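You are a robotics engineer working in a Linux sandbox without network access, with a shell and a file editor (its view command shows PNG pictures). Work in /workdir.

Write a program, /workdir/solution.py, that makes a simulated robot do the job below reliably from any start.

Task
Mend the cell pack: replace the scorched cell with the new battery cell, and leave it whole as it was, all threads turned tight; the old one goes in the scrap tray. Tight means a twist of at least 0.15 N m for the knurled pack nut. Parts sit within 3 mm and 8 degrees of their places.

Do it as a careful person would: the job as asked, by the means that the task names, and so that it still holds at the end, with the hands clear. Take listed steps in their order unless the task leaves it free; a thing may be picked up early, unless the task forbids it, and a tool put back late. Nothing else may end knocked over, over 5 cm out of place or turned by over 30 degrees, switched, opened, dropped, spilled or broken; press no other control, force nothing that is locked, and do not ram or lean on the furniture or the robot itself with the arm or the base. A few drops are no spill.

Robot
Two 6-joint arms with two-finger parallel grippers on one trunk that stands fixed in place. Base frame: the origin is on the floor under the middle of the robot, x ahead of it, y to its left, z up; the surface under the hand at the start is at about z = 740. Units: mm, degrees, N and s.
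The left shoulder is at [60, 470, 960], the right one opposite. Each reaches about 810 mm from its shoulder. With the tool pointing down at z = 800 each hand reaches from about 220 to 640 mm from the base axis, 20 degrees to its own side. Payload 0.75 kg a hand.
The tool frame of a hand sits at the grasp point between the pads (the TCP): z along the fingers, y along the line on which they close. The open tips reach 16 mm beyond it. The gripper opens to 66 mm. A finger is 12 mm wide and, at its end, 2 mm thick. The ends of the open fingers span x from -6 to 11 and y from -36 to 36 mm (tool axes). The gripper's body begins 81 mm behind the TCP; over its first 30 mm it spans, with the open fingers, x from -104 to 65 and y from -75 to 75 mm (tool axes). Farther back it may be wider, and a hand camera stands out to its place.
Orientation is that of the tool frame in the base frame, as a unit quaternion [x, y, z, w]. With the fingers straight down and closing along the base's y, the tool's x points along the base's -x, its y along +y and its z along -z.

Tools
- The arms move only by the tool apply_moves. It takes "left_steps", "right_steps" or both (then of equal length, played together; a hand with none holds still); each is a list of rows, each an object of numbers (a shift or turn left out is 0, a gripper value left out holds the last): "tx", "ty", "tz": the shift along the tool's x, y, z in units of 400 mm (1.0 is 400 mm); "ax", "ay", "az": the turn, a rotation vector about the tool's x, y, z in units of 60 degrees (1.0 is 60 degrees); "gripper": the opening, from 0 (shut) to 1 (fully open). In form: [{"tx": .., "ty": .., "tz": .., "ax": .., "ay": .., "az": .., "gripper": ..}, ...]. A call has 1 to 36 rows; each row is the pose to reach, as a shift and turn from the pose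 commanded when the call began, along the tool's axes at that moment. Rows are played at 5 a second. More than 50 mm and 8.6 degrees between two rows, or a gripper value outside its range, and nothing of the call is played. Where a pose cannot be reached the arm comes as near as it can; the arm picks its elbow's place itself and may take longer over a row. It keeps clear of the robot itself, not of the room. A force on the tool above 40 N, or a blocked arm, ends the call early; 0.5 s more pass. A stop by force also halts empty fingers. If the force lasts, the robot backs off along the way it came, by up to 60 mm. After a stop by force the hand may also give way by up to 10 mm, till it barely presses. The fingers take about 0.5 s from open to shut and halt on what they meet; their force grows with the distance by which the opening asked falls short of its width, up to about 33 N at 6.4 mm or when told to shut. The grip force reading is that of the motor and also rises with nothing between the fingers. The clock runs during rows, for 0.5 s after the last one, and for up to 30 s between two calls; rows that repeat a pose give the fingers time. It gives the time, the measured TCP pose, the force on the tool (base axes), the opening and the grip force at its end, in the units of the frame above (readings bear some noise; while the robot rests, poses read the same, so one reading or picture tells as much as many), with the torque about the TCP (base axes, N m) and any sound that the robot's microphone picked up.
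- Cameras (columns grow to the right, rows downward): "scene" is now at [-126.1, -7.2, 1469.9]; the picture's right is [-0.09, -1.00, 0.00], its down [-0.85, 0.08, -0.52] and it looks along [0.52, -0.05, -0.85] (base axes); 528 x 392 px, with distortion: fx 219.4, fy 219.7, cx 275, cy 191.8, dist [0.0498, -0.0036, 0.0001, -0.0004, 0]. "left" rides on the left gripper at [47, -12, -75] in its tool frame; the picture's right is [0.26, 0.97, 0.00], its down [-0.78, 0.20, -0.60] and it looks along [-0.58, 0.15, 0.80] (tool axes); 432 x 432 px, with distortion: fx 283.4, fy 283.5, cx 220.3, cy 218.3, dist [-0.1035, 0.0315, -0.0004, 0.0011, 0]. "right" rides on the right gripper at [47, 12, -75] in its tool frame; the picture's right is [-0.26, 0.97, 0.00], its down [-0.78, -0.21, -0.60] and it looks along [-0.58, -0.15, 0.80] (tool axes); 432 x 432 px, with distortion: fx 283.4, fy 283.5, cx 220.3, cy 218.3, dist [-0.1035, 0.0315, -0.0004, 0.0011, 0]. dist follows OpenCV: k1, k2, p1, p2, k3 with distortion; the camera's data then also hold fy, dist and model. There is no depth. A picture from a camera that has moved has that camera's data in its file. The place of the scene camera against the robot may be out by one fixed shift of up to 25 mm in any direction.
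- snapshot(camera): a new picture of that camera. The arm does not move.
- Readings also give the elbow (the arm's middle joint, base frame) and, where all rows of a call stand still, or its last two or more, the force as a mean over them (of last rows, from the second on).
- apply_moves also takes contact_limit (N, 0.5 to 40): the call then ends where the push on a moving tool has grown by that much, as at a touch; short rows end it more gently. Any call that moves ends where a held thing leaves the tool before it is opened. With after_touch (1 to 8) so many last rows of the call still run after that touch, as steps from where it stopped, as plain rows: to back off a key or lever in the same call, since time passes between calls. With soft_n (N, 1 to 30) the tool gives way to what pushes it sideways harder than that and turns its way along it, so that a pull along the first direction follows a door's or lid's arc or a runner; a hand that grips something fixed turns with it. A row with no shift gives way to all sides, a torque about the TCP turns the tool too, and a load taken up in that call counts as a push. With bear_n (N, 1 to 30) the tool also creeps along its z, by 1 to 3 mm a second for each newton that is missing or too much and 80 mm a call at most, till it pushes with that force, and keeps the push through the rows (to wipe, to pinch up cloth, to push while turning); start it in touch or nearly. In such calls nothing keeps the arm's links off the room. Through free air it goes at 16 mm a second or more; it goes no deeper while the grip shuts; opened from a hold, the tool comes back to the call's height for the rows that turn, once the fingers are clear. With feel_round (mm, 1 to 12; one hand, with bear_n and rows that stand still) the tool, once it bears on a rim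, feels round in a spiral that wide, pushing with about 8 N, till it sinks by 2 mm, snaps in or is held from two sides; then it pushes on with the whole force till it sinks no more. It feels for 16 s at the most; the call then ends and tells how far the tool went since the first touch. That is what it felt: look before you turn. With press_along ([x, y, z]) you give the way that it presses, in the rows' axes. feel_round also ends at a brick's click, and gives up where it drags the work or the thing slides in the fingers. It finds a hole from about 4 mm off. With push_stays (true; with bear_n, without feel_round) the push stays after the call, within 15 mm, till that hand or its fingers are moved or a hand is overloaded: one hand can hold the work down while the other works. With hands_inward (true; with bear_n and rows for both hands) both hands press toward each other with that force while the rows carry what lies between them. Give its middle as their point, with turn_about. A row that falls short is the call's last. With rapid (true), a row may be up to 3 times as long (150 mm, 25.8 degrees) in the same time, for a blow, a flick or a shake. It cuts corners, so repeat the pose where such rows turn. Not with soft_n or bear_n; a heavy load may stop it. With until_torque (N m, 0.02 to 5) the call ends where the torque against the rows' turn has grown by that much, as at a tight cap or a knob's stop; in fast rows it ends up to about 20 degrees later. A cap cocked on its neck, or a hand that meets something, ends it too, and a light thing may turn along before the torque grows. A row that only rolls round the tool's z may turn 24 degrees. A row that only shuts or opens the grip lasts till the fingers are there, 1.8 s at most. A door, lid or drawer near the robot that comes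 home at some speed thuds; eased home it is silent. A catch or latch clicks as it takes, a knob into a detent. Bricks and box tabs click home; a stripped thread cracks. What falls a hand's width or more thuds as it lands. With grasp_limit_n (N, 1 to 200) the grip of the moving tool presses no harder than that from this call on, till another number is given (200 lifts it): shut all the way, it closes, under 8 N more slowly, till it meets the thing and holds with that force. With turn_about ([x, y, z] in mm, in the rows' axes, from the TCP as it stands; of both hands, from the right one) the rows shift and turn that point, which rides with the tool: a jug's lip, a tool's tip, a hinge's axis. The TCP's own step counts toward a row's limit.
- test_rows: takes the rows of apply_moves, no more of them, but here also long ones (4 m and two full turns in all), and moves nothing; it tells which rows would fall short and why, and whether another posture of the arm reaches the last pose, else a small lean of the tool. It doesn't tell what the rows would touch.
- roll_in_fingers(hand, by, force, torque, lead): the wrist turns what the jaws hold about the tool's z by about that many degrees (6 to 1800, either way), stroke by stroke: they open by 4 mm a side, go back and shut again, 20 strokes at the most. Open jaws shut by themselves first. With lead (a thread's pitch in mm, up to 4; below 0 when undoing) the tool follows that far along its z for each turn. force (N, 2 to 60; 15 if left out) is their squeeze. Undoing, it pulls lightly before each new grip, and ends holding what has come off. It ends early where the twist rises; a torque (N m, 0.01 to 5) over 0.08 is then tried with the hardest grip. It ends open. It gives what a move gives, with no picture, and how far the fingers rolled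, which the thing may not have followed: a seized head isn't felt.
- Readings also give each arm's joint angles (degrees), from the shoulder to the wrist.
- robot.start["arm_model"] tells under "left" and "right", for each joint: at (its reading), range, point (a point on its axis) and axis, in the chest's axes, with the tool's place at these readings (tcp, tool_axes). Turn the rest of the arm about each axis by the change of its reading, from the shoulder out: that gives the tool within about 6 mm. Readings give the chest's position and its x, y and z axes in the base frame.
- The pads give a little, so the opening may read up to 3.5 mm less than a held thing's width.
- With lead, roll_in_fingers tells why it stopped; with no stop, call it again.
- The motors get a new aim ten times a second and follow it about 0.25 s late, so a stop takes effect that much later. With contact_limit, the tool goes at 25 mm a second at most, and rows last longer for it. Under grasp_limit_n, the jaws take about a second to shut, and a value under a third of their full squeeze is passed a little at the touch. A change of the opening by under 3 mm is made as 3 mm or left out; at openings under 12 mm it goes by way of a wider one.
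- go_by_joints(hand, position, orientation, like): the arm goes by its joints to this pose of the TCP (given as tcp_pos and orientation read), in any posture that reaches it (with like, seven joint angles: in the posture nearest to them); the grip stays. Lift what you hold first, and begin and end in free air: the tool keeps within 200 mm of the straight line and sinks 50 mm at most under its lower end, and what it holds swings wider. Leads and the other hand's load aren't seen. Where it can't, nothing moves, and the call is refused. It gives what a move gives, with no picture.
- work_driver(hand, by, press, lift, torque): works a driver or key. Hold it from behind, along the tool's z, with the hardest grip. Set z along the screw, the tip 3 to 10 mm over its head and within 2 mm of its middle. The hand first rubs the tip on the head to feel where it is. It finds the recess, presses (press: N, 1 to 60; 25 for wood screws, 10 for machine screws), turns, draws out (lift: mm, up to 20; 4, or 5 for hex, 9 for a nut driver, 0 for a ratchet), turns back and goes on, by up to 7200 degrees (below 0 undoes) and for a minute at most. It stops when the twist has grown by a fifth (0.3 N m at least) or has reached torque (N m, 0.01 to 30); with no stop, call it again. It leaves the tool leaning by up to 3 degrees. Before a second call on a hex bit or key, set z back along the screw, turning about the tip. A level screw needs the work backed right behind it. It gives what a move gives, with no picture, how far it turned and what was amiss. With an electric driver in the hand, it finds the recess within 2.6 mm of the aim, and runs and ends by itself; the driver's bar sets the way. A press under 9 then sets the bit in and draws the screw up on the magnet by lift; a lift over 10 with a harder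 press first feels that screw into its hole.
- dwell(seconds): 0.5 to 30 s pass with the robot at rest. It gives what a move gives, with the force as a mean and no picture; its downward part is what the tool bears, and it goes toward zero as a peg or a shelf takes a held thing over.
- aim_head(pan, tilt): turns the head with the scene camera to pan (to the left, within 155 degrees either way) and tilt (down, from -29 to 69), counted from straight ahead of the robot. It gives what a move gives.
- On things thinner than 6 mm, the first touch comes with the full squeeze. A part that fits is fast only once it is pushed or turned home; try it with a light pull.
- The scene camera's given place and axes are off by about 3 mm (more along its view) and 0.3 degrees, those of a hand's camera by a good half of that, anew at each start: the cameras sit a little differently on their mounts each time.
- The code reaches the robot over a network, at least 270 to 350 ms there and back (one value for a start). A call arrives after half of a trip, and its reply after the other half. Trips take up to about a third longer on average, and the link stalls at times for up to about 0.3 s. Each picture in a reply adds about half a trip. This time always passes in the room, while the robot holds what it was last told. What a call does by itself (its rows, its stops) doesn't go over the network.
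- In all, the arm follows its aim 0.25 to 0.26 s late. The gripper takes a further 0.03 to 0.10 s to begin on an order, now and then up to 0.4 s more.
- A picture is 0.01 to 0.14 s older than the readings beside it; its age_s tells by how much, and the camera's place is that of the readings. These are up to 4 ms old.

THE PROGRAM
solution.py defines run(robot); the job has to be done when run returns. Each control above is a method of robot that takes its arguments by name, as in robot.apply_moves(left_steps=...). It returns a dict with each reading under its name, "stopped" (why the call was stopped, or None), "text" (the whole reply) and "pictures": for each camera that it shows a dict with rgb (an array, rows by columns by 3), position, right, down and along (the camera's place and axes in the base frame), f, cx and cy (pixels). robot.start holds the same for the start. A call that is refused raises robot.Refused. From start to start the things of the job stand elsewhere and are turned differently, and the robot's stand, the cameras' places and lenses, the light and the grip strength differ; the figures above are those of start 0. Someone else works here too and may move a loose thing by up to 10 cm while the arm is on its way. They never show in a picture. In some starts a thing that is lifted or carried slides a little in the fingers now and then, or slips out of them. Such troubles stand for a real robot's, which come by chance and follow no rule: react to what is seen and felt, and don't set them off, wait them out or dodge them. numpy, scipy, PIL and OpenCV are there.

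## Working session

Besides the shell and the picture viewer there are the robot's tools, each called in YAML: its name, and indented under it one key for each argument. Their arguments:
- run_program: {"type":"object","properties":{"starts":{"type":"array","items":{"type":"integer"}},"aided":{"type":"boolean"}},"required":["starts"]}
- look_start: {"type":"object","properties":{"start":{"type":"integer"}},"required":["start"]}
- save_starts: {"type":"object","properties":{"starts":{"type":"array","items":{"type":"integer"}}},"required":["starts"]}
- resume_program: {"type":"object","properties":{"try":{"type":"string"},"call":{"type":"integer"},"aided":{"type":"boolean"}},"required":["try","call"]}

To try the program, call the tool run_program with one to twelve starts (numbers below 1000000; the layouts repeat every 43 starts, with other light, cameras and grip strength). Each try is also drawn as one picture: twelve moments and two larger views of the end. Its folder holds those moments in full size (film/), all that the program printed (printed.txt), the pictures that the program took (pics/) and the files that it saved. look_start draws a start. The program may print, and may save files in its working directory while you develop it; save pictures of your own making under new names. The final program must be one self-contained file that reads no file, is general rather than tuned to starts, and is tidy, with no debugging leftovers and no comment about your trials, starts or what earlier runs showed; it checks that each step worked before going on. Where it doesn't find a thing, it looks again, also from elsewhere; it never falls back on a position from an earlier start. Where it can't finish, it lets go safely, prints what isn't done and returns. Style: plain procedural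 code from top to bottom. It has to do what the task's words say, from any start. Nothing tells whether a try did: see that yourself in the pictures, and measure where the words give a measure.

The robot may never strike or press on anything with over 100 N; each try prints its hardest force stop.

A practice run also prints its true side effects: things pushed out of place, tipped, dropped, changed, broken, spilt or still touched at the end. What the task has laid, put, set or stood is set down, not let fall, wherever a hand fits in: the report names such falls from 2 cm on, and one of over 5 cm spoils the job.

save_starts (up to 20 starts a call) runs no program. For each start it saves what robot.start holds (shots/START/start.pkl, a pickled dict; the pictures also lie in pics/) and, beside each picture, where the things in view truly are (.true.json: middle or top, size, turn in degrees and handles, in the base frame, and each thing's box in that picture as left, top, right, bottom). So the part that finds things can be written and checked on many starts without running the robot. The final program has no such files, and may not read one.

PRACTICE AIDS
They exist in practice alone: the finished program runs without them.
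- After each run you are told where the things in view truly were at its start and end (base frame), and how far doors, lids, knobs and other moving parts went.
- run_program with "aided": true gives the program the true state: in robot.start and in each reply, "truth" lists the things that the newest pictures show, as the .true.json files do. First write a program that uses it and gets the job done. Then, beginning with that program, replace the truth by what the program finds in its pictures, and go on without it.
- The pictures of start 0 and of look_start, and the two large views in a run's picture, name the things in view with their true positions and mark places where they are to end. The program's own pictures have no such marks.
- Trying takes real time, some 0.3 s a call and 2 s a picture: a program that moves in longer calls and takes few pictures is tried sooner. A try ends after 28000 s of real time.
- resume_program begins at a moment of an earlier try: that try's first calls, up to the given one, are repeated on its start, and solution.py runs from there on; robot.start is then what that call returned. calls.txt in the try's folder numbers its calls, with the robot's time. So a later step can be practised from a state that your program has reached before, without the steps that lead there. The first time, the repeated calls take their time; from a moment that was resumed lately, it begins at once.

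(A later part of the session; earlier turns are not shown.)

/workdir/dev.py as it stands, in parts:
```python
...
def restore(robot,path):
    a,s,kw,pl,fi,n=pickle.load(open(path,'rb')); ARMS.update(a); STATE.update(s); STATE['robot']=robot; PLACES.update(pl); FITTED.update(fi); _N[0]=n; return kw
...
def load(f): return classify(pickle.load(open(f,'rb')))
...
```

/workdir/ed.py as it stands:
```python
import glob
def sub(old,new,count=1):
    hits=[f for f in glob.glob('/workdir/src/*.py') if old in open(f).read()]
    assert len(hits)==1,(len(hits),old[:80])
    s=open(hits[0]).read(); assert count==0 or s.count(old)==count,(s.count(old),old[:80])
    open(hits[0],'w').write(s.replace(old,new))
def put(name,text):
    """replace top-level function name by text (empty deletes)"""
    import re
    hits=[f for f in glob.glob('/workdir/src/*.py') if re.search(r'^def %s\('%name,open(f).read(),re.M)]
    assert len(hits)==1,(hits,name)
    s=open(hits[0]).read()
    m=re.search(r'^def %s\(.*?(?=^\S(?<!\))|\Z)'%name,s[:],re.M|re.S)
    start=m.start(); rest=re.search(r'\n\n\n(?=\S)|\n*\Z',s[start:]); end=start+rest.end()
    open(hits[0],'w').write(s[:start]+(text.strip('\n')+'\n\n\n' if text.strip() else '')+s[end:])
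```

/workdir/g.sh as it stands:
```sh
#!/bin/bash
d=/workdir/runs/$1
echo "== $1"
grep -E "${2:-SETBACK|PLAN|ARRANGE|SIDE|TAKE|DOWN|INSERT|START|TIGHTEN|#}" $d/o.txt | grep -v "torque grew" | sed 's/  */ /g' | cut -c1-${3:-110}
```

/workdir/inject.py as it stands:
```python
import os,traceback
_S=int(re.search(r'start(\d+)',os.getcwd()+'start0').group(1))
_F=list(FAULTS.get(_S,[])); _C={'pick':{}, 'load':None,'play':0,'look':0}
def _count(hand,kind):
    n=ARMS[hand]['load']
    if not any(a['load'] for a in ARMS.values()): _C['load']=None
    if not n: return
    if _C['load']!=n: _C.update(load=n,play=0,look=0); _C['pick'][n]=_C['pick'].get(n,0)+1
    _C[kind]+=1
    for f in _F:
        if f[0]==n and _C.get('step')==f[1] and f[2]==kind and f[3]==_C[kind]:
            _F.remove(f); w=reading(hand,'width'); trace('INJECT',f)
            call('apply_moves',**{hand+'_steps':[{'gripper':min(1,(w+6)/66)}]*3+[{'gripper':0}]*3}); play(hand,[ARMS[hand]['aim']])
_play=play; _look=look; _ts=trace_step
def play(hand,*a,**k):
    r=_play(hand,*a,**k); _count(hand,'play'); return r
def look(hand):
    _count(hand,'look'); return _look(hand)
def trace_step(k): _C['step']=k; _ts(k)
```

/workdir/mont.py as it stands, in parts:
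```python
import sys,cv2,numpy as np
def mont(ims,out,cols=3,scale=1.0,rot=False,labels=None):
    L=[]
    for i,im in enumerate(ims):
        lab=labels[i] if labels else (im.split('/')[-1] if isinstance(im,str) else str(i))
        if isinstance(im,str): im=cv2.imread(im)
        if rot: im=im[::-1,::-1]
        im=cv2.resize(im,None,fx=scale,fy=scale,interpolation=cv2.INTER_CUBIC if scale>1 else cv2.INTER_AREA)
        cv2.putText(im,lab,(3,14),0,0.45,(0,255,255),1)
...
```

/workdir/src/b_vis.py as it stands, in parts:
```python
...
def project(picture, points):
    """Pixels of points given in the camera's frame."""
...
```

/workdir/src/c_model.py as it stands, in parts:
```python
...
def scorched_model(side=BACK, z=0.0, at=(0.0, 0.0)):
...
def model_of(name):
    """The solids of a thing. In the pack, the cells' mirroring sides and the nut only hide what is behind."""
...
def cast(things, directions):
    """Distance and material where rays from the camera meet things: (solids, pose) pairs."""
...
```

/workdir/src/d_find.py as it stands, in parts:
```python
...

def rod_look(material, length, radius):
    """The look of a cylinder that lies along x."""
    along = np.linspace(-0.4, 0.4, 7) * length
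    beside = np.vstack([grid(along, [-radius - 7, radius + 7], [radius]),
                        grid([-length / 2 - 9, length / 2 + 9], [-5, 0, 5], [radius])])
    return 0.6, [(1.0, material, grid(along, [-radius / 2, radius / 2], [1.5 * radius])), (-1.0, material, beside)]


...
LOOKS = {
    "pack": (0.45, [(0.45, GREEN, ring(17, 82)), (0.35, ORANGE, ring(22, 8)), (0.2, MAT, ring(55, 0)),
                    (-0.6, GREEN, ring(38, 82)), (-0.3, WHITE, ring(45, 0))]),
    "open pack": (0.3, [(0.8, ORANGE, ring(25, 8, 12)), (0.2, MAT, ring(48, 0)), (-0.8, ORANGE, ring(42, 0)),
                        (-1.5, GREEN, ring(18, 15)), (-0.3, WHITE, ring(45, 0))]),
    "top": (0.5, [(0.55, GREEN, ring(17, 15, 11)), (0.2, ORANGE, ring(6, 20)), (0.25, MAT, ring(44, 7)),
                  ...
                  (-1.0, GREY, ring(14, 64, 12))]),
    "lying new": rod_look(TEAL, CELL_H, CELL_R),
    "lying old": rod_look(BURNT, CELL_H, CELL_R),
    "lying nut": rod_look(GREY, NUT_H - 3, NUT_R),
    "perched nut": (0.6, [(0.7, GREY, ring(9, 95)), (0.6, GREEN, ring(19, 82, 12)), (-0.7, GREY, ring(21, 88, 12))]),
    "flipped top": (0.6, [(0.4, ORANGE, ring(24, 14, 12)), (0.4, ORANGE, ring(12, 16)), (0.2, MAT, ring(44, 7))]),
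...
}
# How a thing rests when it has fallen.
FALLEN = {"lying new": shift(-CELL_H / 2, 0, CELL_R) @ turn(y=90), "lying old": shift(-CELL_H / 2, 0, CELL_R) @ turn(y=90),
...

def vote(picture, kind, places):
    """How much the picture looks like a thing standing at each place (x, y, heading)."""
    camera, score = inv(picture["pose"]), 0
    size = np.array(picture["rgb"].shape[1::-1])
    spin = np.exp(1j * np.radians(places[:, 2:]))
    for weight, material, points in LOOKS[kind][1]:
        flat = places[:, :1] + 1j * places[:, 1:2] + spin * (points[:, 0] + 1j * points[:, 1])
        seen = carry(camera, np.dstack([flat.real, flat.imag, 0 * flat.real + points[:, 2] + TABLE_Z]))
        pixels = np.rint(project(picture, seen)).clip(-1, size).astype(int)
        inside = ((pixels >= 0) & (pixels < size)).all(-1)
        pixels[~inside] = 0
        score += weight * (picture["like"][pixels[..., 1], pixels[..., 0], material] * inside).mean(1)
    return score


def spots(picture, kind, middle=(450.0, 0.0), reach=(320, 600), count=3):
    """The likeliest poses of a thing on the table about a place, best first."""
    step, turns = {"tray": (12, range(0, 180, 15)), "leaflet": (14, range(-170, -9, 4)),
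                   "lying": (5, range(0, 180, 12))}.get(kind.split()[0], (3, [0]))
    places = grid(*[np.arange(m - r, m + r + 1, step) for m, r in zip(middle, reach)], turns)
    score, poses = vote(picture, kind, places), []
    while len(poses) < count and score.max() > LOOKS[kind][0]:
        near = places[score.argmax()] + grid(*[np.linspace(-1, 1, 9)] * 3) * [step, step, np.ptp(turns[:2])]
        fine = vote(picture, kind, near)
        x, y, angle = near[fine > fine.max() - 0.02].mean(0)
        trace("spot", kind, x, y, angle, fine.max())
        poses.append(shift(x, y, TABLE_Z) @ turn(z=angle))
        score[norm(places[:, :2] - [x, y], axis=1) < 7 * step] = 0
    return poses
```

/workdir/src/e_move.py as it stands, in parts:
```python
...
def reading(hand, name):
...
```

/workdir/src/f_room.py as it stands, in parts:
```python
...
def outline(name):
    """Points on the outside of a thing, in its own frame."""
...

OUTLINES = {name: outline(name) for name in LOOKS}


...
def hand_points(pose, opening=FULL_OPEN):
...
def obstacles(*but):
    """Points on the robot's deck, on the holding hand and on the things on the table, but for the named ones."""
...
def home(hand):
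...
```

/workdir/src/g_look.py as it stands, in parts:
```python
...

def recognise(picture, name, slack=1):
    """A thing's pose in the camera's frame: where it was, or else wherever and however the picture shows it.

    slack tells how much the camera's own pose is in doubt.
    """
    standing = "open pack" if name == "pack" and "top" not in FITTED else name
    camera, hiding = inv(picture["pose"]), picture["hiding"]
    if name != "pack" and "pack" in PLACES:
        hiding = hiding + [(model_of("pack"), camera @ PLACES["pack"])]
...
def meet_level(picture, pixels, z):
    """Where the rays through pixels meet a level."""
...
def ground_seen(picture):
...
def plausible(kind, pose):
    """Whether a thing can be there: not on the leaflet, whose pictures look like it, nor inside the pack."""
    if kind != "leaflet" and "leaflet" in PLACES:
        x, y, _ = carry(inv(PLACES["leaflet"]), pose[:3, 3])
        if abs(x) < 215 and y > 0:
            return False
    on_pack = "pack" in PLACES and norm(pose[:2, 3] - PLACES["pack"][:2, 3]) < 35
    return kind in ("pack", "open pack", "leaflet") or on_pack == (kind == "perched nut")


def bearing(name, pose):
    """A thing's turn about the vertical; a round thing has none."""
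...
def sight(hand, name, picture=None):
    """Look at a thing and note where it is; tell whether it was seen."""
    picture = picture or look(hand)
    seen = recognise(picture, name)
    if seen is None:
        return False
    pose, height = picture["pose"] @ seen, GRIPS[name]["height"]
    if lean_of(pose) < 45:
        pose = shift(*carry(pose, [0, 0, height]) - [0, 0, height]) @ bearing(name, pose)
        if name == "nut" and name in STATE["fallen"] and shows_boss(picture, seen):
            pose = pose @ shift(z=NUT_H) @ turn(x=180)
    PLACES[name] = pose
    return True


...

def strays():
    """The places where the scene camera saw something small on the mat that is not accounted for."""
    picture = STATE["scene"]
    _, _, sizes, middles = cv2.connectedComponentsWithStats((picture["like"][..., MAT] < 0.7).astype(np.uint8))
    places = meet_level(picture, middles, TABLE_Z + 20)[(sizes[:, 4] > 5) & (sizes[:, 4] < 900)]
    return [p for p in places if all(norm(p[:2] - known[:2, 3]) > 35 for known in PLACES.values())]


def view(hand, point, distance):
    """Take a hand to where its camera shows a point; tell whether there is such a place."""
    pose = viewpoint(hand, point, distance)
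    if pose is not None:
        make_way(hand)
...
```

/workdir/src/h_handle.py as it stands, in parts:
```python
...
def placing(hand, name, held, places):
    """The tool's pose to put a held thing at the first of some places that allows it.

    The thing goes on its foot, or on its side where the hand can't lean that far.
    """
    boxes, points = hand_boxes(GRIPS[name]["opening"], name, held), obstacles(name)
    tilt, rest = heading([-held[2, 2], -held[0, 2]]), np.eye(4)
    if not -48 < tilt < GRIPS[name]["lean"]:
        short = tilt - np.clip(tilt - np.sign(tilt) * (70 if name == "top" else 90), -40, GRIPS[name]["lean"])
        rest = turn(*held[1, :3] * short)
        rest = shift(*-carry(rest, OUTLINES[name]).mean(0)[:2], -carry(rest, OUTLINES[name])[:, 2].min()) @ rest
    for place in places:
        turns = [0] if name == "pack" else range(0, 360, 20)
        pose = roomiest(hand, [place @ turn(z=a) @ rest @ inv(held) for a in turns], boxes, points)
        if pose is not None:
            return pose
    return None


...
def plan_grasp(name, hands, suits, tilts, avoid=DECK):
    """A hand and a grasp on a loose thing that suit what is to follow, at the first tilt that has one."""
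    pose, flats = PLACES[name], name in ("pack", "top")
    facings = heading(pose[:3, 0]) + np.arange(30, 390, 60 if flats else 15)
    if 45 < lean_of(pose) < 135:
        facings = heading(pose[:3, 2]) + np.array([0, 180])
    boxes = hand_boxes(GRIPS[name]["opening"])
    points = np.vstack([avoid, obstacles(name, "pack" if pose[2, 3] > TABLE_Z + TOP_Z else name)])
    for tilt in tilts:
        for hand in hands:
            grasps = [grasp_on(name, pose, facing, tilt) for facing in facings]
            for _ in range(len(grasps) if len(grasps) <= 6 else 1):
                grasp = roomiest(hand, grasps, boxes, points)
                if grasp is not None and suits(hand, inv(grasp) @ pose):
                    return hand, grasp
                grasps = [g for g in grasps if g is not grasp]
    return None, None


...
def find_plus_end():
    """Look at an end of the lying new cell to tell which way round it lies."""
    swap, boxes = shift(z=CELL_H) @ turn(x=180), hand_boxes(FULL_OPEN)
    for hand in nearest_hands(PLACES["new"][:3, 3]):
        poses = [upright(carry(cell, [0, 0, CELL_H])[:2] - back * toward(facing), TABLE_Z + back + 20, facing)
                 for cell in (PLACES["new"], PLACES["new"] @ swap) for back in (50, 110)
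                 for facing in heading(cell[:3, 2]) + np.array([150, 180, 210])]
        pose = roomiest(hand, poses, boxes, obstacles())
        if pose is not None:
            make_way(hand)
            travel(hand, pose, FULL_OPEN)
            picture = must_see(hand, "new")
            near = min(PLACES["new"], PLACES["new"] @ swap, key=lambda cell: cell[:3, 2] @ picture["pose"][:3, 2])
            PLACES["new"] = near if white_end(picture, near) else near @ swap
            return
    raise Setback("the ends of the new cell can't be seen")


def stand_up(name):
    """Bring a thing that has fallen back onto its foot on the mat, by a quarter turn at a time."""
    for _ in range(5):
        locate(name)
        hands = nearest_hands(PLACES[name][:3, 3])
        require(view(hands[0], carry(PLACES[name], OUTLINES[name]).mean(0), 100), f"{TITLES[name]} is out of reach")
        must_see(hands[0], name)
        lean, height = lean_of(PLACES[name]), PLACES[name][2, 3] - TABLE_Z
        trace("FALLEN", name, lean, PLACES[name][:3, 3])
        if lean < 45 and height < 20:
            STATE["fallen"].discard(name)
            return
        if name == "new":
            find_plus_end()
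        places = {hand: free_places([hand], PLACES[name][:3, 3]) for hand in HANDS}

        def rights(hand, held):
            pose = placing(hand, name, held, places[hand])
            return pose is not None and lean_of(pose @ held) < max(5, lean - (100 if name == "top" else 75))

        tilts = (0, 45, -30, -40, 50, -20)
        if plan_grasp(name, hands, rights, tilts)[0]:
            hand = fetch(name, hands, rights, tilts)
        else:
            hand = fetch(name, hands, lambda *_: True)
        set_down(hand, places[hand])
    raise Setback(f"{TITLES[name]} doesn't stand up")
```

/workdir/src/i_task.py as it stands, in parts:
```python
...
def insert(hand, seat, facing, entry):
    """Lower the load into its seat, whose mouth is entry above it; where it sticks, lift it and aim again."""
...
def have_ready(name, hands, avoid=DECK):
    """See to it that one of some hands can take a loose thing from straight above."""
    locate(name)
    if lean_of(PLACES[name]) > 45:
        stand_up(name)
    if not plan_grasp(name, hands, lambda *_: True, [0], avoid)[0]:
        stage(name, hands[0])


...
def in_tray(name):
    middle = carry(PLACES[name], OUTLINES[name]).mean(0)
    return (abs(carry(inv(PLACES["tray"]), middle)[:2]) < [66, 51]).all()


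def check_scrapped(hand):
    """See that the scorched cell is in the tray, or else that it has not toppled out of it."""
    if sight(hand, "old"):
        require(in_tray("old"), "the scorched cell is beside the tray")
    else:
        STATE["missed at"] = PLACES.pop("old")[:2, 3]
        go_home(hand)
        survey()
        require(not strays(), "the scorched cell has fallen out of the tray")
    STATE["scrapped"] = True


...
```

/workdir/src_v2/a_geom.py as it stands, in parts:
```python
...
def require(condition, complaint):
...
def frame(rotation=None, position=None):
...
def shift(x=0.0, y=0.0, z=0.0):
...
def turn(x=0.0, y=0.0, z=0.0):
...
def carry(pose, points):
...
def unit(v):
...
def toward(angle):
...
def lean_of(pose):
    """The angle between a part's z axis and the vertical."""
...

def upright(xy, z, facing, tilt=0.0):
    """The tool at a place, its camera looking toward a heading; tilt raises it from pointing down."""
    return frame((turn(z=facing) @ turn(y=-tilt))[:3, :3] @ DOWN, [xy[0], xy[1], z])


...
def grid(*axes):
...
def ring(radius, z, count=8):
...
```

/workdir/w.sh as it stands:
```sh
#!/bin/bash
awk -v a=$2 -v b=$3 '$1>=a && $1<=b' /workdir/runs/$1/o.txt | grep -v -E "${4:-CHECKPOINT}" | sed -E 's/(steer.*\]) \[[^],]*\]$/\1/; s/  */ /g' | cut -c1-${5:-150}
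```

View /workdir/pics/a.png

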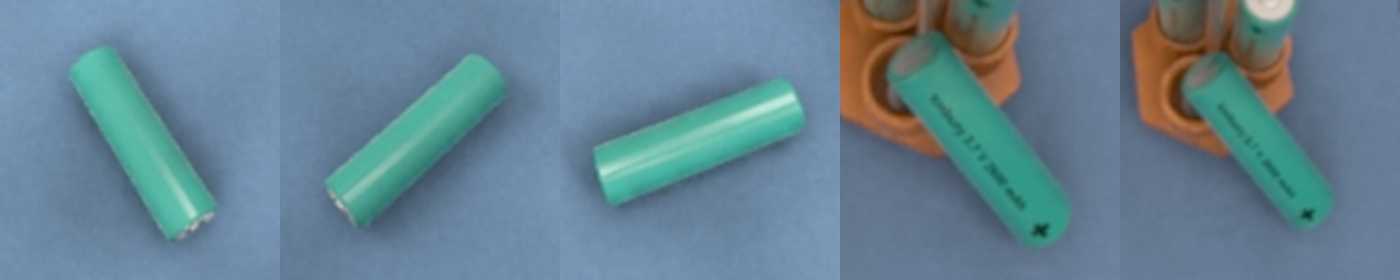

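```bash
cd /workdir; cat > e1.py <<'EOF'
from ed import *
put('rod_look','''
def toppled(lean, radius, middle):
    """The pose of a round thing that leans toward x, with its foot's rim on the ground."""
    return shift(z=toward(lean) @ [middle, radius]) @ turn(y=lean) @ shift(z=-middle)


# How a thing may rest when it has fallen.
FALLEN = {"lying new": toppled(90, CELL_R, CELL_H / 2), "lying old": toppled(90, CELL_R, CELL_H / 2),
          "leaning new": toppled(55, CELL_R, CELL_H / 2), "leaning old": toppled(55, CELL_R, CELL_H / 2),
          "propped new": toppled(25, CELL_R, CELL_H / 2), "lying nut": toppled(90, NUT_R, 8.5),
          "perched nut": shift(z=TOP_Z + 15), "flipped top": shift(z=20) @ turn(x=180)}


def fallen_cell_look(material, pose):
    along = np.linspace(0.1, 0.9, 7) * CELL_H
    beside = np.vstack([grid([0], [-CELL_R - 7, CELL_R + 7], along), grid([0], [-5, 0, 5], [-12, CELL_H + 12])])
    return 0.6, [(1.0, material, carry(pose, grid([0], [-4, 4], along))), (-1.0, material, carry(pose, beside))]
''')
sub('''    "lying new": rod_look(TEAL, CELL_H, CELL_R),
    "lying old": rod_look(BURNT, CELL_H, CELL_R),
    "lying nut": rod_look(GREY, NUT_H - 3, NUT_R),
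''','''    **{kind: fallen_cell_look(TEAL if "new" in kind else BURNT, pose)
       for kind, pose in FALLEN.items() if kind.endswith(("new", "old"))},
    "lying nut": (0.8, [(0.5, GREY, grid([-3, 3], [-8, 0, 8], [NUT_R])), (0.5, MAT, ring(23, NUT_R, 12))]),
''')
s=open('src/d_find.py').read(); a=s.index('# How a thing rests when it has fallen.'); b=s.index('def vote'); open('src/d_find.py','w').write(s[:a]+'\n\n'+s[b:])
sub('''    step, turns = {"tray": (12, range(0, 180, 15)), "leaflet": (14, range(-170, -9, 4)),
                   "lying": (5, range(0, 180, 12))}.get(kind.split()[0], (3, [0]))
''','''    searches = {"tray": (12, range(0, 180, 15)), "leaflet": (14, range(-170, -9, 4)), "lying": (5, range(0, 180, 12)),
                "leaning": (6, range(0, 360, 18)), "propped": (6, range(0, 360, 30))}
    step, turns = searches.get(kind.split()[0], (3, [0]))
''')
put('recognise','''
def match(picture, name, guess, turns, hiding, slack):
    """Fit a thing's model from a guess at several turns; give its pose in the camera's frame, or None."""
    askew = 15 < lean_of(guess) % 90 < 75 and name in ("old", "new")
    doubt = 10 if askew else slack if name in ("pack", "top") and (name == "top" or "top" in FITTED) else 0.06
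    solids = scorched_model(BURNT) if name == "old" and not stands(guess) else model_of(name)
    axes = frame(guess[:3, :3].T, [0, 0, CELL_H / 2 if askew else GRIPS[name]["height"]])
    fits = [fit(picture, solids, inv(picture["pose"]) @ guess @ turn(z=a), hiding,
                (30, 30, 4 if askew else 3 * doubt, doubt, doubt, 20), (16, 10, 6, 4, 3, 3), axes)
            for a in (turns if name in ("pack", "top") else [0])]
    most = max(share * count for _, share, count in fits)
    pose, share, count = next(f for f in fits if f[1] * f[2] >= 0.95 * most)
    middle = middle_of(name, pose)
    trace("fit", name, share, count, [f[2] for f in fits][:6], (picture["pose"] @ pose)[:3, 3], lean_of(picture["pose"] @ pose))
    level = abs(carry(picture["pose"], middle)[2] - middle_of(name, guess)[2]) < 10 * slack + 10 * askew
    hidden = name != "pack" and cast(hiding, unit(middle)[None])[0][0] < norm(middle) - 15
    least = 0.65 if name == "top" or askew or (name == "nut" and not stands(guess)) else 0.5
    return pose if share > least and count > 20 and level and not hidden else None


def recognise(picture, name, slack=1):
    """A thing's pose in the camera's frame: where it was, or else wherever and however the picture shows it.

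    slack tells how much the camera's own pose is in doubt.
    """
    hiding = picture["hiding"]
    if name != "pack" and "pack" in PLACES:
        hiding = hiding + [(model_of("pack"), inv(picture["pose"]) @ PLACES["pack"])]
    pose = match(picture, name, PLACES[name], (0, 60), hiding, slack) if name in PLACES else None
    kinds = ["open pack" if name == "pack" and "top" not in FITTED else name]
    kinds += [kind for kind in FALLEN if kind.endswith(name)]
    guesses = (spot @ FALLEN.get(kind, bearing(name, PLACES.get(name, np.eye(4)))) for kind in kinds
               for spot in spots(picture, kind, ground_seen(picture), (240, 240)) if plausible(kind, spot))
    while pose is None and (guess := next(guesses, None)) is not None:
        pose = match(picture, name, guess, sorted(range(-160, 181, 20), key=abs), hiding, slack)
    return pose
''')
sub('''    on_pack = "pack" in PLACES and norm(pose[:2, 3] - PLACES["pack"][:2, 3]) < 35
    return kind in ("pack", "open pack", "leaflet") or on_pack == (kind == "perched nut")
''','''    if kind in ("pack", "open pack", "leaflet") or "pack" not in PLACES:
        return True
    gap = norm(pose[:2, 3] - PLACES["pack"][:2, 3])
    return gap < 35 if kind == "perched nut" else gap > (18 if kind.startswith(("leaning", "propped")) else 35)
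''')
sub('''def upright(xy''','''def stands(pose):
    return lean_of(pose) < 14


def upright(xy''')
sub('''OUTLINES = {name: outline(name) for name in LOOKS}
''','''OUTLINES = {name: outline(name) for name in [*GRIPS, "tray", "leaflet"]}


def middle_of(name, pose):
    return carry(pose, OUTLINES[name]).mean(0)
''')
sub('''    if lean_of(pose) < 45:
        pose = shift(''','''    if stands(pose):
        pose = shift(''')
sub('if 45 < lean_of(pose) < 135:','if 14 < lean_of(pose) < 166:')
sub('carry(PLACES[name], OUTLINES[name]).mean(0), 100)','middle_of(name, PLACES[name]), 100)')
sub('''    middle = carry(PLACES[name], OUTLINES[name]).mean(0)
    return (abs(carry(inv(PLACES["tray"]), middle)[:2]) < [66, 51]).all()''','''    return (abs(middle_of(name, inv(PLACES["tray"]) @ PLACES[name])[:2]) < [66, 51]).all()''')
sub('rest = shift(*-carry(rest, OUTLINES[name]).mean(0)[:2], ','rest = shift(*-middle_of(name, rest)[:2], ')
sub('if lean < 45 and height < 20:','if stands(PLACES[name]) and height < 20:')
sub('if lean_of(PLACES[name]) > 45:','if not stands(PLACES[name]):')
put('strays','''
def strays():
    """The places where the scene camera saw something small on the mat that is not accounted for."""
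    picture = STATE["scene"]
    covered = (picture["like"][..., MAT] < 0.7).astype(np.uint8)
    small = cv2.morphologyEx(covered, cv2.MORPH_TOPHAT, cv2.getStructuringElement(cv2.MORPH_ELLIPSE, (31, 31)))
    _, _, sizes, middles = cv2.connectedComponentsWithStats(cv2.erode(small, np.ones((2, 2), np.uint8)))
    known = obstacles()[len(DECK):]
    outlines = cKDTree(project(picture, carry(inv(picture["pose"]), known)))
    places = meet_level(picture, middles, TABLE_Z + 15)[(sizes[:, 4] > 2) & (outlines.query(middles)[0] > 7)]
    return [p for p in places[1:] if 185 < p[0] < 640 and abs(p[1]) < 480 and plausible("nut", shift(*p))]
''')
sub('''for cell in (PLACES["new"], PLACES["new"] @ swap) for back in (50, 110)''','''for cell in (PLACES["new"], PLACES["new"] @ swap) if cell[2, 2] > -0.2 for back in (50, 110)''')
EOF
python3 e1.py; cat > x3.py <<'EOF'
exec(open('dev.py').read())
restore(None,'runs/041_start9/s4.pkl'); STATE['fallen']={'nut'}
_t=trace
def trace(*a):
    if a[0]=='fit' and a[2]>.3: _t(*a)
def use(f):
    p=load(f); PLACES.clear(); PLACES.update(p['meta']['places']); FITTED.clear(); FITTED.update(p['meta']['fitted']); ARMS.update(p['meta']['arms'])
    p['hiding']=p['hiding'][:1]; return p,'left'
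for f,n in (('041_start16/p0358','new'),('041_start16/p0361','new'),('041_start16/p0363','new'),('041_start16/p0365','new'),('041_start9/p0510','nut'),('041_start9/p0512','nut'),('040_start3/p0348','old'),('040_start3/p0380','new'),('040_start3/p0413','nut')):
    p,h=use(f'runs/{f}.pic'); PLACES.pop(n,None); t=time.time()
    ok=sight(h,n,p); print('==',f,n,ok,ok and middle_of(n,PLACES[n]),ok and lean_of(PLACES[n]),round(time.time()-t,1))
for f in sorted(glob.glob('runs/04[01]*/p*.pic')):
    p=pickle.load(open(f,'rb'))
    if p['rgb'].shape[0]==432: continue
    p,h=use(f); STATE['scene']=p
    if 'pack' in PLACES: print(f[5:],sorted(PLACES),[s[:2].astype(int).tolist() for s in strays()])
EOF
python3 x3.py | cut -c1-170
```

```text
478.0 fit new 0.61 60 [60] [373.18  78.16 749.21] 90.0
== 041_start16/p0358 new True [405.51  83.43 749.21] 90.00004622787264 1.3
478.0 fit new 0.95 115 [115] [377.21  79.27 746.23] 53.78
== 041_start16/p0361 new True [402.71  86.18 765.58] 53.77568787943559 1.9
478.0 fit new 0.59 54 [54] [373.97  80.87 749.22] 90.0
== 041_start16/p0363 new True [406.11  87.14 749.22] 90.00126192683305 0.9
478.0 fit new 0.63 36 [36] [499.76  34.27 749.2 ] 90.0
478.0 fit new 0.98 51 [51] [472.1   68.51 741.83] 13.03
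== 041_start16/p0365 new False False False 1.3
== 041_start9/p0510 nut False False False 0.6
== 041_start9/p0512 nut False False False 0.4
478.0 fit old 0.73 74 [74] [385.99 246.56 749.15] 90.0
== 040_start3/p0348 old True [370.77 275.56 749.15] 89.99739868043358 0.8
478.0 fit new 0.92 112 [112] [305.62 202.9  749.13] 90.0
== 040_start3/p0380 new True [273.15 207.15 749.13] 89.99507159916386 0.9
478.0 fit nut 1.0 66 [66] [505.09 150.56 740.  ] 0.0
== 040_start3/p0413 nut True [505.09 150.56 747.  ] 180.0 0.1
040_start3/p0345.pic ['leaflet', 'new', 'pack', 'top', 'tray'] [[418, -88], [364, 268]]
040_start3/p0377.pic ['leaflet', 'pack', 'top', 'tray'] [[418, -88], [364, 269], [270, 199]]
040_start3/p0410.pic ['leaflet', 'new', 'pack', 'tray'] [[418, -88], [450, 66], [363, 269]]
041_start11/p0027.pic ['leaflet', 'new', 'pack', 'tray'] []
041_start11/p0324.pic ['leaflet', 'new', 'nut', 'pack', 'top', 'tray'] []
041_start13/p0032.pic ['leaflet', 'new', 'pack', 'tray'] [[399, -253], [212, 350]]
041_start13/p0238.pic ['leaflet', 'new', 'pack', 'tray'] [[399, -253], [318, -118], [211, 349]]
041_start13/p0436.pic ['leaflet', 'nut', 'old', 'pack', 'tray'] [[211, 350]]
041_start16/p0031.pic ['leaflet', 'new', 'pack', 'tray'] []
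041_start16/p0237.pic ['leaflet', 'new', 'nut', 'pack', 'tray'] []
041_start16/p0355.pic ['leaflet', 'nut', 'old', 'pack', 'top', 'tray'] []
041_start16/p0373.pic ['leaflet', 'new', 'nut', 'old', 'pack', 'top', 'tray'] []
041_start16/p0386.pic ['leaflet', 'new', 'nut', 'old', 'pack', 'top', 'tray'] []
041_start16/p0399.pic ['leaflet', 'new', 'nut', 'old', 'pack', 'top', 'tray'] []
041_start16/p0412.pic ['leaflet', 'new', 'nut', 'old', 'pack', 'top', 'tray'] []
041_start16/p0425.pic ['leaflet', 'new', 'nut', 'old', 'pack', 'top', 'tray'] []
041_start9/p0031.pic ['leaflet', 'new', 'pack', 'tray'] []
041_start9/p0352.pic ['leaflet', 'nut', 'old', 'pack', 'top', 'tray'] []
041_start9/p0504.pic ['leaflet', 'old', 'pack', 'tray'] []
041_start9/p0524.pic ['leaflet', 'old', 'pack', 'tray'] []
041_start9/p0551.pic ['leaflet', 'old', 'pack', 'tray'] []
041_start9/p0577.pic ['leaflet', 'old', 'pack', 'tray'] []
041_start9/p0605.pic ['leaflet', 'nut', 'old', 'pack', 'tray'] []
041_start9/p0622.pic ['leaflet', 'old', 'pack', 'tray'] []
```

```bash
cd /workdir; cat > e1.py <<'EOF'
from ed import *
put('strays','''
def strays():
    """The places where the scene camera saw something small on the mat that is not accounted for."""
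    picture = STATE["scene"]
    covered = (picture["like"][..., MAT] < 0.7).astype(np.uint8)
    small = cv2.morphologyEx(covered, cv2.MORPH_TOPHAT, cv2.getStructuringElement(cv2.MORPH_ELLIPSE, (31, 31)))
    known = [carry(pose, OUTLINES[name]) for name, pose in PLACES.items()] + [hand_points(home(h)) for h in HANDS]
    for points in known:
        hull = cv2.convexHull(np.rint(project(picture, carry(inv(picture["pose"]), points))).astype(np.int32))
        cv2.polylines(cv2.fillConvexPoly(small, hull, 0), [hull], True, 0, 4)
    _, _, sizes, middles = cv2.connectedComponentsWithStats(cv2.erode(small, np.ones((2, 2), np.uint8)))
    places = meet_level(picture, middles, TABLE_Z + 15)[(sizes[:, 4] > 2) & (sizes[:, 4] < 900)]
    return [p for p in places if 185 < p[0] < 640 and abs(p[1]) < 480 and plausible("nut", shift(*p))]
''')
sub('''give its pose in the camera's frame, or None."""
    askew''','''give how well it fits, and its pose in the camera's frame."""
    askew''')
sub('return pose if share > least and count > 20 and level and not hidden else None','return (share, pose) if share > least and count > 20 and level and not hidden else (0.0, None)')
sub('pose = match(picture, name, PLACES[name], (0, 60), hiding, slack) if name in PLACES else None','best = match(picture, name, PLACES[name], (0, 60), hiding, slack) if name in PLACES else (0.0, None)')
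sub('''    while pose is None and (guess := next(guesses, None)) is not None:
        pose = match(picture, name, guess, sorted(range(-160, 181, 20), key=abs), hiding, slack)
    return pose''','''    while best[0] <= 0.8 * (name in STATE["fallen"]) and (guess := next(guesses, None)) is not None:
        found = match(picture, name, guess, sorted(range(-160, 181, 20), key=abs), hiding, slack)
        best = max(best, found, key=lambda result: result[0])
    return best[1]''')
EOF
python3 e1.py; sed -i "s/STATE\['fallen'\]={'nut'}/STATE['fallen']={'nut','new','old'}/" x3.py; python3 x3.py | cut -c1-170 | grep -v "\[\]$"
```

```text
478.0 fit new 0.61 60 [60] [373.18  78.16 749.21] 90.0
478.0 fit new 0.93 111 [111] [377.13  78.55 746.18] 53.97
== 041_start16/p0358 new True [402.71  85.42 765.44] 53.97459540179658 1.7
478.0 fit new 0.95 115 [115] [377.21  79.27 746.23] 53.78
== 041_start16/p0361 new True [402.71  86.18 765.58] 53.77568787943559 1.5
478.0 fit new 0.59 54 [54] [373.97  80.87 749.22] 90.0
478.0 fit new 0.9 106 [106] [376.88  81.44 747.06] 53.18
== 041_start16/p0363 new True [402.17  88.37 766.69] 53.18040899388243 1.5
478.0 fit new 0.63 36 [36] [499.76  34.27 749.2 ] 90.0
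478.0 fit new 0.98 51 [51] [472.1   68.51 741.83] 13.03
== 041_start16/p0365 new False False False 1.7
== 041_start9/p0510 nut False False False 0.5
== 041_start9/p0512 nut False False False 0.5
478.0 fit old 0.73 74 [74] [385.99 246.56 749.15] 90.0
478.0 fit old 0.46 28 [28] [374.82 153.25 749.2 ] 90.0
478.0 fit old 0.71 94 [94] [361.19 300.16 737.03] 52.79
478.0 fit old 0.38 14 [14] [515.82 158.19 747.2 ] 51.32
== 040_start3/p0348 old True [370.77 275.56 749.15] 89.99739868043358 1.6
478.0 fit new 0.92 112 [112] [305.62 202.9  749.13] 90.0
== 040_start3/p0380 new True [273.15 207.15 749.13] 89.99507159916386 1.0
478.0 fit nut 1.0 66 [66] [505.09 150.56 740.  ] 0.0
== 040_start3/p0413 nut True [505.09 150.56 747.  ] 180.0 0.1
040_start3/p0345.pic ['leaflet', 'new', 'pack', 'top', 'tray'] [[494, 148], [364, 268]]
040_start3/p0377.pic ['leaflet', 'pack', 'top', 'tray'] [[494, 148], [364, 269], [270, 199]]
040_start3/p0410.pic ['leaflet', 'new', 'pack', 'tray'] [[494, 148], [452, 66], [363, 269], [254, 202]]
041_start13/p0032.pic ['leaflet', 'new', 'pack', 'tray'] [[212, 350]]
041_start13/p0238.pic ['leaflet', 'new', 'pack', 'tray'] [[318, -118], [211, 349]]
041_start13/p0436.pic ['leaflet', 'nut', 'old', 'pack', 'tray'] [[435, 10], [211, 350]]
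041_start16/p0355.pic ['leaflet', 'nut', 'old', 'pack', 'top', 'tray'] [[373, 85]]
041_start16/p0373.pic ['leaflet', 'new', 'nut', 'old', 'pack', 'top', 'tray'] [[371, 84]]
041_start16/p0386.pic ['leaflet', 'new', 'nut', 'old', 'pack', 'top', 'tray'] [[371, 84]]
041_start16/p0399.pic ['leaflet', 'new', 'nut', 'old', 'pack', 'top', 'tray'] [[372, 83]]
041_start16/p0412.pic ['leaflet', 'new', 'nut', 'old', 'pack', 'top', 'tray'] [[372, 82]]
041_start16/p0425.pic ['leaflet', 'new', 'nut', 'old', 'pack', 'top', 'tray'] [[371, 84]]
```

```bash
cd /workdir; cat > x2.py <<'EOF'
exec(open('dev.py').read())
out=[]
for f,P in (('041_start9/p0524',(211,210,750)),('041_start13/p0238',(211,350,755))):
    p=load(f'runs/{f}.pic'); u=project(p,carry(inv(p['pose']),P)).astype(int); h=20
    for a in (p['rgb'][:,:,::-1],(255*p['like'][...,[MAT]*3]).astype(np.uint8)):
        out.append(cv2.resize(a[u[1]-h:u[1]+h,u[0]-h:u[0]+h],(240,240),interpolation=cv2.INTER_NEAREST))
cv2.imwrite('pics/a.png',np.hstack(out))
EOF
python3 x2.py
```

```text
(no output)
```

View /workdir/pics/a.png

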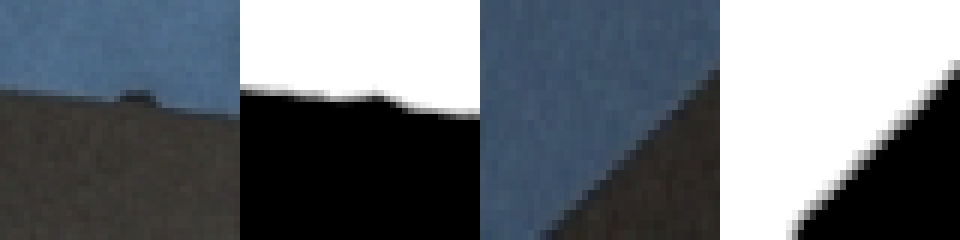

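```bash
cd /workdir; cat > e1.py <<'EOF'
from ed import *
sub('''    level = abs(carry(picture["pose"], middle)[2] - middle_of(name, guess)[2]) < 10 * slack + 10 * askew
''','''    rise = underside(name, picture["pose"] @ pose) - underside(name, guess)
    level = -4 < rise < 12 if askew else abs(rise) < 10 * slack
''')
sub('''    return carry(pose, OUTLINES[name]).mean(0)
''','''    return carry(pose, OUTLINES[name]).mean(0)


def underside(name, pose):
    return carry(pose, OUTLINES[name])[:, 2].min()
''')
sub('-carry(rest, OUTLINES[name])[:, 2].min())','-underside(name, rest))')
sub('''require(not strays(), "the scorched cell has fallen out of the tray")''','''beside = [place for place in strays() if norm(place - PLACES["tray"][:3, 3]) < 170]
        require(not beside, "the scorched cell has fallen out of the tray")''')
EOF
python3 e1.py; cat >> inject.py <<'EOF'
_call2=call
def call(name,**kw):
    for hand in HANDS:
        rows=kw.get(hand+'_steps'); n=ARMS[hand]['load']
        if rows and n and len(rows)>3 and np.hypot(rows[-1].get('tx',0),rows[-1].get('ty',0))>0.1:
            for f in _F:
                if f[0]==n and _C.get('step')==f[1] and f[2]=='travel':
                    _F.remove(f); trace('INJECT',f,len(rows))
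                    for r in rows[min(f[3],len(rows)-2):]: r['gripper']=min(1,(reading(hand,'width')+8)/66)
                    _call2(name,**kw); return _call2(name,**{hand+'_steps':[{'gripper':0}]*4})
    return _call2(name,**kw)
EOF
cat > solution.py <<'EOF'
import sys; sys.path.insert(0,'/workdir'); exec(open('/workdir/dev.py').read())
FAULTS={9:[('new',4,'look',1),('nut',6,'look',1)],16:[('top',2,'play',5),('new',4,'look',2)],17:[('old',3,'travel',2),('new',4,'travel',2)],19:[('nut',1,'travel',2),('new',4,'travel',3),('top',5,'travel',2)]}
exec(open('/workdir/inject.py').read())
EOF
python3 x3.py | grep == | cut -c1-100
```

```text
== 041_start16/p0358 new True [402.71  85.42 765.44] 53.97459540179658 1.3
== 041_start16/p0361 new True [402.71  86.18 765.58] 53.77568787943559 1.2
== 041_start16/p0363 new True [402.17  88.37 766.69] 53.18040899388243 1.2
== 041_start16/p0365 new False False False 1.3
== 041_start9/p0510 nut False False False 0.5
== 041_start9/p0512 nut False False False 0.4
== 040_start3/p0348 old True [370.77 275.56 749.15] 89.99739868043358 1.4
== 040_start3/p0380 new True [273.15 207.15 749.13] 89.99507159916386 0.9
== 040_start3/p0413 nut True [505.09 150.56 747.  ] 180.0 0.1
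```

run_program:
  starts: [9,16,17,19]
  aided: true

```text
start 9: the program ran to its end; ended at 1166 s after 782 calls; force stops 0; side effects: none; picture: runs/042_start9/film.png
truly, at the start (base frame, mm): cell pack base middle [263.0, 119.0, 787.0], turned -79.0 degrees; battery cell middle [414.0, 282.0, 772.0], turned -125.0 degrees; cell pack top middle [263.0, 119.0, 817.0], turned -79.0 degrees; knurled pack nut middle [263.0, 119.0, 834.0], turned -79.0 degrees; scorched cell middle [248.0, 116.0, 780.0], turned -79.0 degrees; scrap top [360.0, -12.0, 744.0], turned -80.0 degrees; scrap tray middle [360.0, -12.0, 757.0], turned -80.0 degrees; leaflet middle [638.0, 89.0, 873.0], turned -98.0 degrees
truly, at the end (base frame, mm): cell pack base middle [266.0, 117.0, 787.0], turned 160.0 degrees; battery cell middle [251.0, 115.0, 780.0], turned 157.0 degrees; battery cell middle [271.0, 132.0, 780.0], turned 121.0 degrees; cell pack top middle [266.0, 117.0, 817.0], turned 160.0 degrees; knurled pack nut middle [266.0, 117.0, 834.0], turned -170.0 degrees; scorched cell middle [392.0, -30.0, 776.0], turned 91.0 degrees; scrap top [360.0, -12.0, 744.0], turned -80.0 degrees; scrap tray middle [360.0, -12.0, 757.0], turned -80.0 degrees
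the new cell slipped out of the fingers
the nut slipped out of the fingers
the nut bears a twist of 0.27 N m
the pack is mended

start 16: the program ran to its end; ended at 1469 s after 987 calls; force stops 0; side effects: none; picture: runs/042_start16/film.png
truly, at the start (base frame, mm): cell pack base middle [430.0, 77.0, 787.0], turned -148.0 degrees; battery cell middle [423.0, 63.0, 780.0], turned -148.0 degrees; battery cell middle [321.0, -26.0, 772.0], turned 135.0 degrees; cell pack top middle [430.0, 77.0, 817.0], turned -148.0 degrees; knurled pack nut middle [430.0, 77.0, 834.0], turned -148.0 degrees; scorched cell middle [422.0, 90.0, 780.0], turned -148.0 degrees; scrap top [382.0, -226.0, 744.0], turned -75.0 degrees; scrap tray middle [382.0, -226.0, 757.0], turned -75.0 degrees; leaflet middle [615.0, -85.0, 873.0], turned -89.0 degrees
truly, at the end (base frame, mm): cell pack base middle [432.0, 82.0, 787.0], turned -144.0 degrees; battery cell middle [426.0, 68.0, 780.0], turned -144.0 degrees; battery cell middle [447.0, 84.0, 780.0], turned -145.0 degrees; battery cell middle [423.0, 94.0, 780.0], turned -44.0 degrees; cell pack top middle [432.0, 82.0, 817.0], turned -142.0 degrees; knurled pack nut middle [432.0, 82.0, 834.0], turned 12.0 degrees; scorched cell middle [481.0, 215.0, 772.0], turned -175.0 degrees; scrap top [382.0, -226.0, 744.0], turned -75.0 degrees; scrap tray middle [382.0, -226.0, 757.0], turned -75.0 degrees
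the pack's top slipped out of the fingers
the new cell slipped out of the fingers
the new cell is not where it was
the nut bears a twist of 0.28 N m
the scorched cell is not where it was
the scorched cell is not where it was
the scorched cell is not where it was
the scorched cell is not where it was
the scorched cell is not where it was
the scorched cell is not where it was
the scorched cell is not where it was
not done: put the scorched cell in the scrap tray; put the pack back; bring the hands clear

start 17: the program ran to its end; ended at 1053 s after 700 calls; force stops 0; side effects: bp burnt was dropped, not set down; scorched cell was let fall 6 cm into its place; picture: runs/042_start17/film.png
truly, at the start (base frame, mm): cell pack base middle [383.0, 94.0, 787.0], turned -144.0 degrees; battery cell middle [377.0, 80.0, 780.0], turned -144.0 degrees; battery cell middle [370.0, -58.0, 772.0], turned 122.0 degrees; cell pack top middle [383.0, 94.0, 817.0], turned -144.0 degrees; knurled pack nut middle [383.0, 94.0, 834.0], turned -144.0 degrees; scorched cell middle [374.0, 107.0, 780.0], turned -144.0 degrees; scrap top [314.0, -236.0, 744.0], turned -101.0 degrees; scrap tray middle [314.0, -236.0, 757.0], turned -101.0 degrees; leaflet middle [637.0, -132.0, 873.0], turned -80.0 degrees
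truly, at the end (base frame, mm): cell pack base middle [381.0, 105.0, 787.0], turned -141.0 degrees; battery cell middle [376.0, 91.0, 780.0], turned -142.0 degrees; battery cell middle [371.0, 117.0, 780.0], turned 160.0 degrees; cell pack top middle [381.0, 105.0, 817.0], turned -140.0 degrees; knurled pack nut middle [381.0, 105.0, 834.0], turned 17.0 degrees; scorched cell middle [311.0, 121.0, 749.0], turned 46.0 degrees; scrap top [314.0, -236.0, 744.0], turned -101.0 degrees; scrap tray middle [314.0, -236.0, 757.0], turned -101.0 degrees
the scorched cell slipped out of the fingers
the new cell slipped out of the fingers
the nut bears a twist of 0.31 N m
the pack is mended

start 19: the program ran to its end; ended at 682 s after 455 calls; force stops 0; side effects: none; picture: runs/042_start19/film.png
truly, at the start (base frame, mm): cell pack base middle [403.0, 63.0, 787.0], turned -79.0 degrees; battery cell middle [413.0, 51.0, 780.0], turned -79.0 degrees; battery cell middle [408.0, 77.0, 780.0], turned -79.0 degrees; battery cell middle [309.0, -46.0, 772.0], turned 106.0 degrees; cell pack top middle [403.0, 63.0, 817.0], turned -79.0 degrees; knurled pack nut middle [403.0, 63.0, 834.0], turned -79.0 degrees; scorched cell middle [388.0, 60.0, 780.0], turned -79.0 degrees; scrap top [431.0, -119.0, 744.0], turned 63.0 degrees; scrap tray middle [431.0, -119.0, 757.0], turned 63.0 degrees; leaflet middle [715.0, -141.0, 873.0], turned -95.0 degrees
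truly, at the end (base frame, mm): cell pack base middle [410.0, 61.0, 787.0], turned -66.0 degrees; battery cell middle [411.0, 76.0, 780.0], turned -66.0 degrees; battery cell middle [248.0, 93.0, 772.0], turned 106.0 degrees; cell pack top middle [410.0, 61.0, 817.0], turned -67.0 degrees; knurled pack nut middle [386.0, 197.0, 753.0], turned 95.0 degrees; scorched cell middle [395.0, 54.0, 780.0], turned -67.0 degrees; scrap top [431.0, -119.0, 744.0], turned 63.0 degrees; scrap tray middle [431.0, -119.0, 757.0], turned 63.0 degrees
the nut slipped out of the fingers
the nut is not where it was
the nut is not where it was
the nut is not where it was
the nut is not where it was
the nut is not where it was
the nut is not where it was
not done: take the nut off; take the top off; take the scorched cell out; put the new cell in; put the top back; screw the nut tight; put the scorched cell in the scrap tray; put the pack back; bring the hands clear
```

```bash
cd /workdir; for s in 9 16 17 19; do ./g.sh 042_start$s "INJECT|SETBACK|FALLEN|STEP [78]" 110 | head -16; done; ./w.sh 042_start16 1290 1500 "steer|shove|CHECK|clipped" 100 | grep -A22 "STEP 7"
```

```text
== 042_start9
523.7 INJECT ('new', 4, 'look', 1)
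527.1 SETBACK the new cell slipped out of the fingers
547.4 FALLEN new 0.0 [219.5 117.1 740. ]
719.5 INJECT ('nut', 6, 'look', 1)
723.2 SETBACK the nut slipped out of the fingers
760.4 FALLEN nut 0.0 [263.53 176.22 740. ]
1108.7 STEP 7 put the scorched cell in the scrap tray {'leaflet': (543, 105, 740, -99), 'tray': (362, -10, 740
1108.7 STEP 8 put the pack back {'leaflet': (543, 105, 740, -99), 'tray': (362, -10, 740, 99), 'pack': (270, 1
== 042_start16
347.1 INJECT ('top', 2, 'play', 5)
350.3 SETBACK the pack's top slipped out of the fingers
498.3 INJECT ('new', 4, 'look', 2)
501.8 SETBACK the new cell slipped out of the fingers
529.1 FALLEN new 54.24 [375.9 86.5 746.4]
587.7 FALLEN new 90.0 [305.9 24.89 749.14]
600.7 SETBACK the new cell is not where it was
625.0 FALLEN new 90.0 [352.37 3.95 749.13]
686.5 FALLEN new 90.0 [288.69 -49.09 749.16]
751.5 FALLEN new 90.0 [276.7 6.32 749.16]
806.2 FALLEN new 0.0 [267.6 218.72 740.01]
1253.4 STEP 7 put the scorched cell in the scrap tray {'leaflet': (511, -76, 740, -88), 'tray': (379, -212, 74
1263.2 SETBACK the scorched cell is not where it was
1295.6 SETBACK the scorched cell is not where it was
1327.8 SETBACK the scorched cell is not where it was
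== 042_start17
485.2 INJECT ('old', 3, 'travel', 2) 4
488.7 SETBACK the scorched cell slipped out of the fingers
544.5 INJECT ('new', 4, 'travel', 2) 7
548.7 SETBACK the new cell slipped out of the fingers
568.9 FALLEN new 0.0 [304.42 62.82 740. ]
1052.9 STEP 7 put the scorched cell in the scrap tray {'leaflet': (548, -133, 740, -80), 'tray': (324, -226, 7
1052.9 STEP 8 put the pack back {'leaflet': (548, -133, 740, -80), 'tray': (324, -226, 740, 77), 'pack': (396,
== 042_start19
388.1 INJECT ('nut', 1, 'travel', 2) 20
395.0 SETBACK the nut slipped out of the fingers
432.0 FALLEN nut 180.0 [347.77 122.99 754. ]
489.6 SETBACK the nut is not where it was
527.9 SETBACK the nut is not where it was
567.7 SETBACK the nut is not where it was
599.0 SETBACK the nut is not where it was
637.8 SETBACK the nut is not where it was
670.0 SETBACK the nut is not where it was
```

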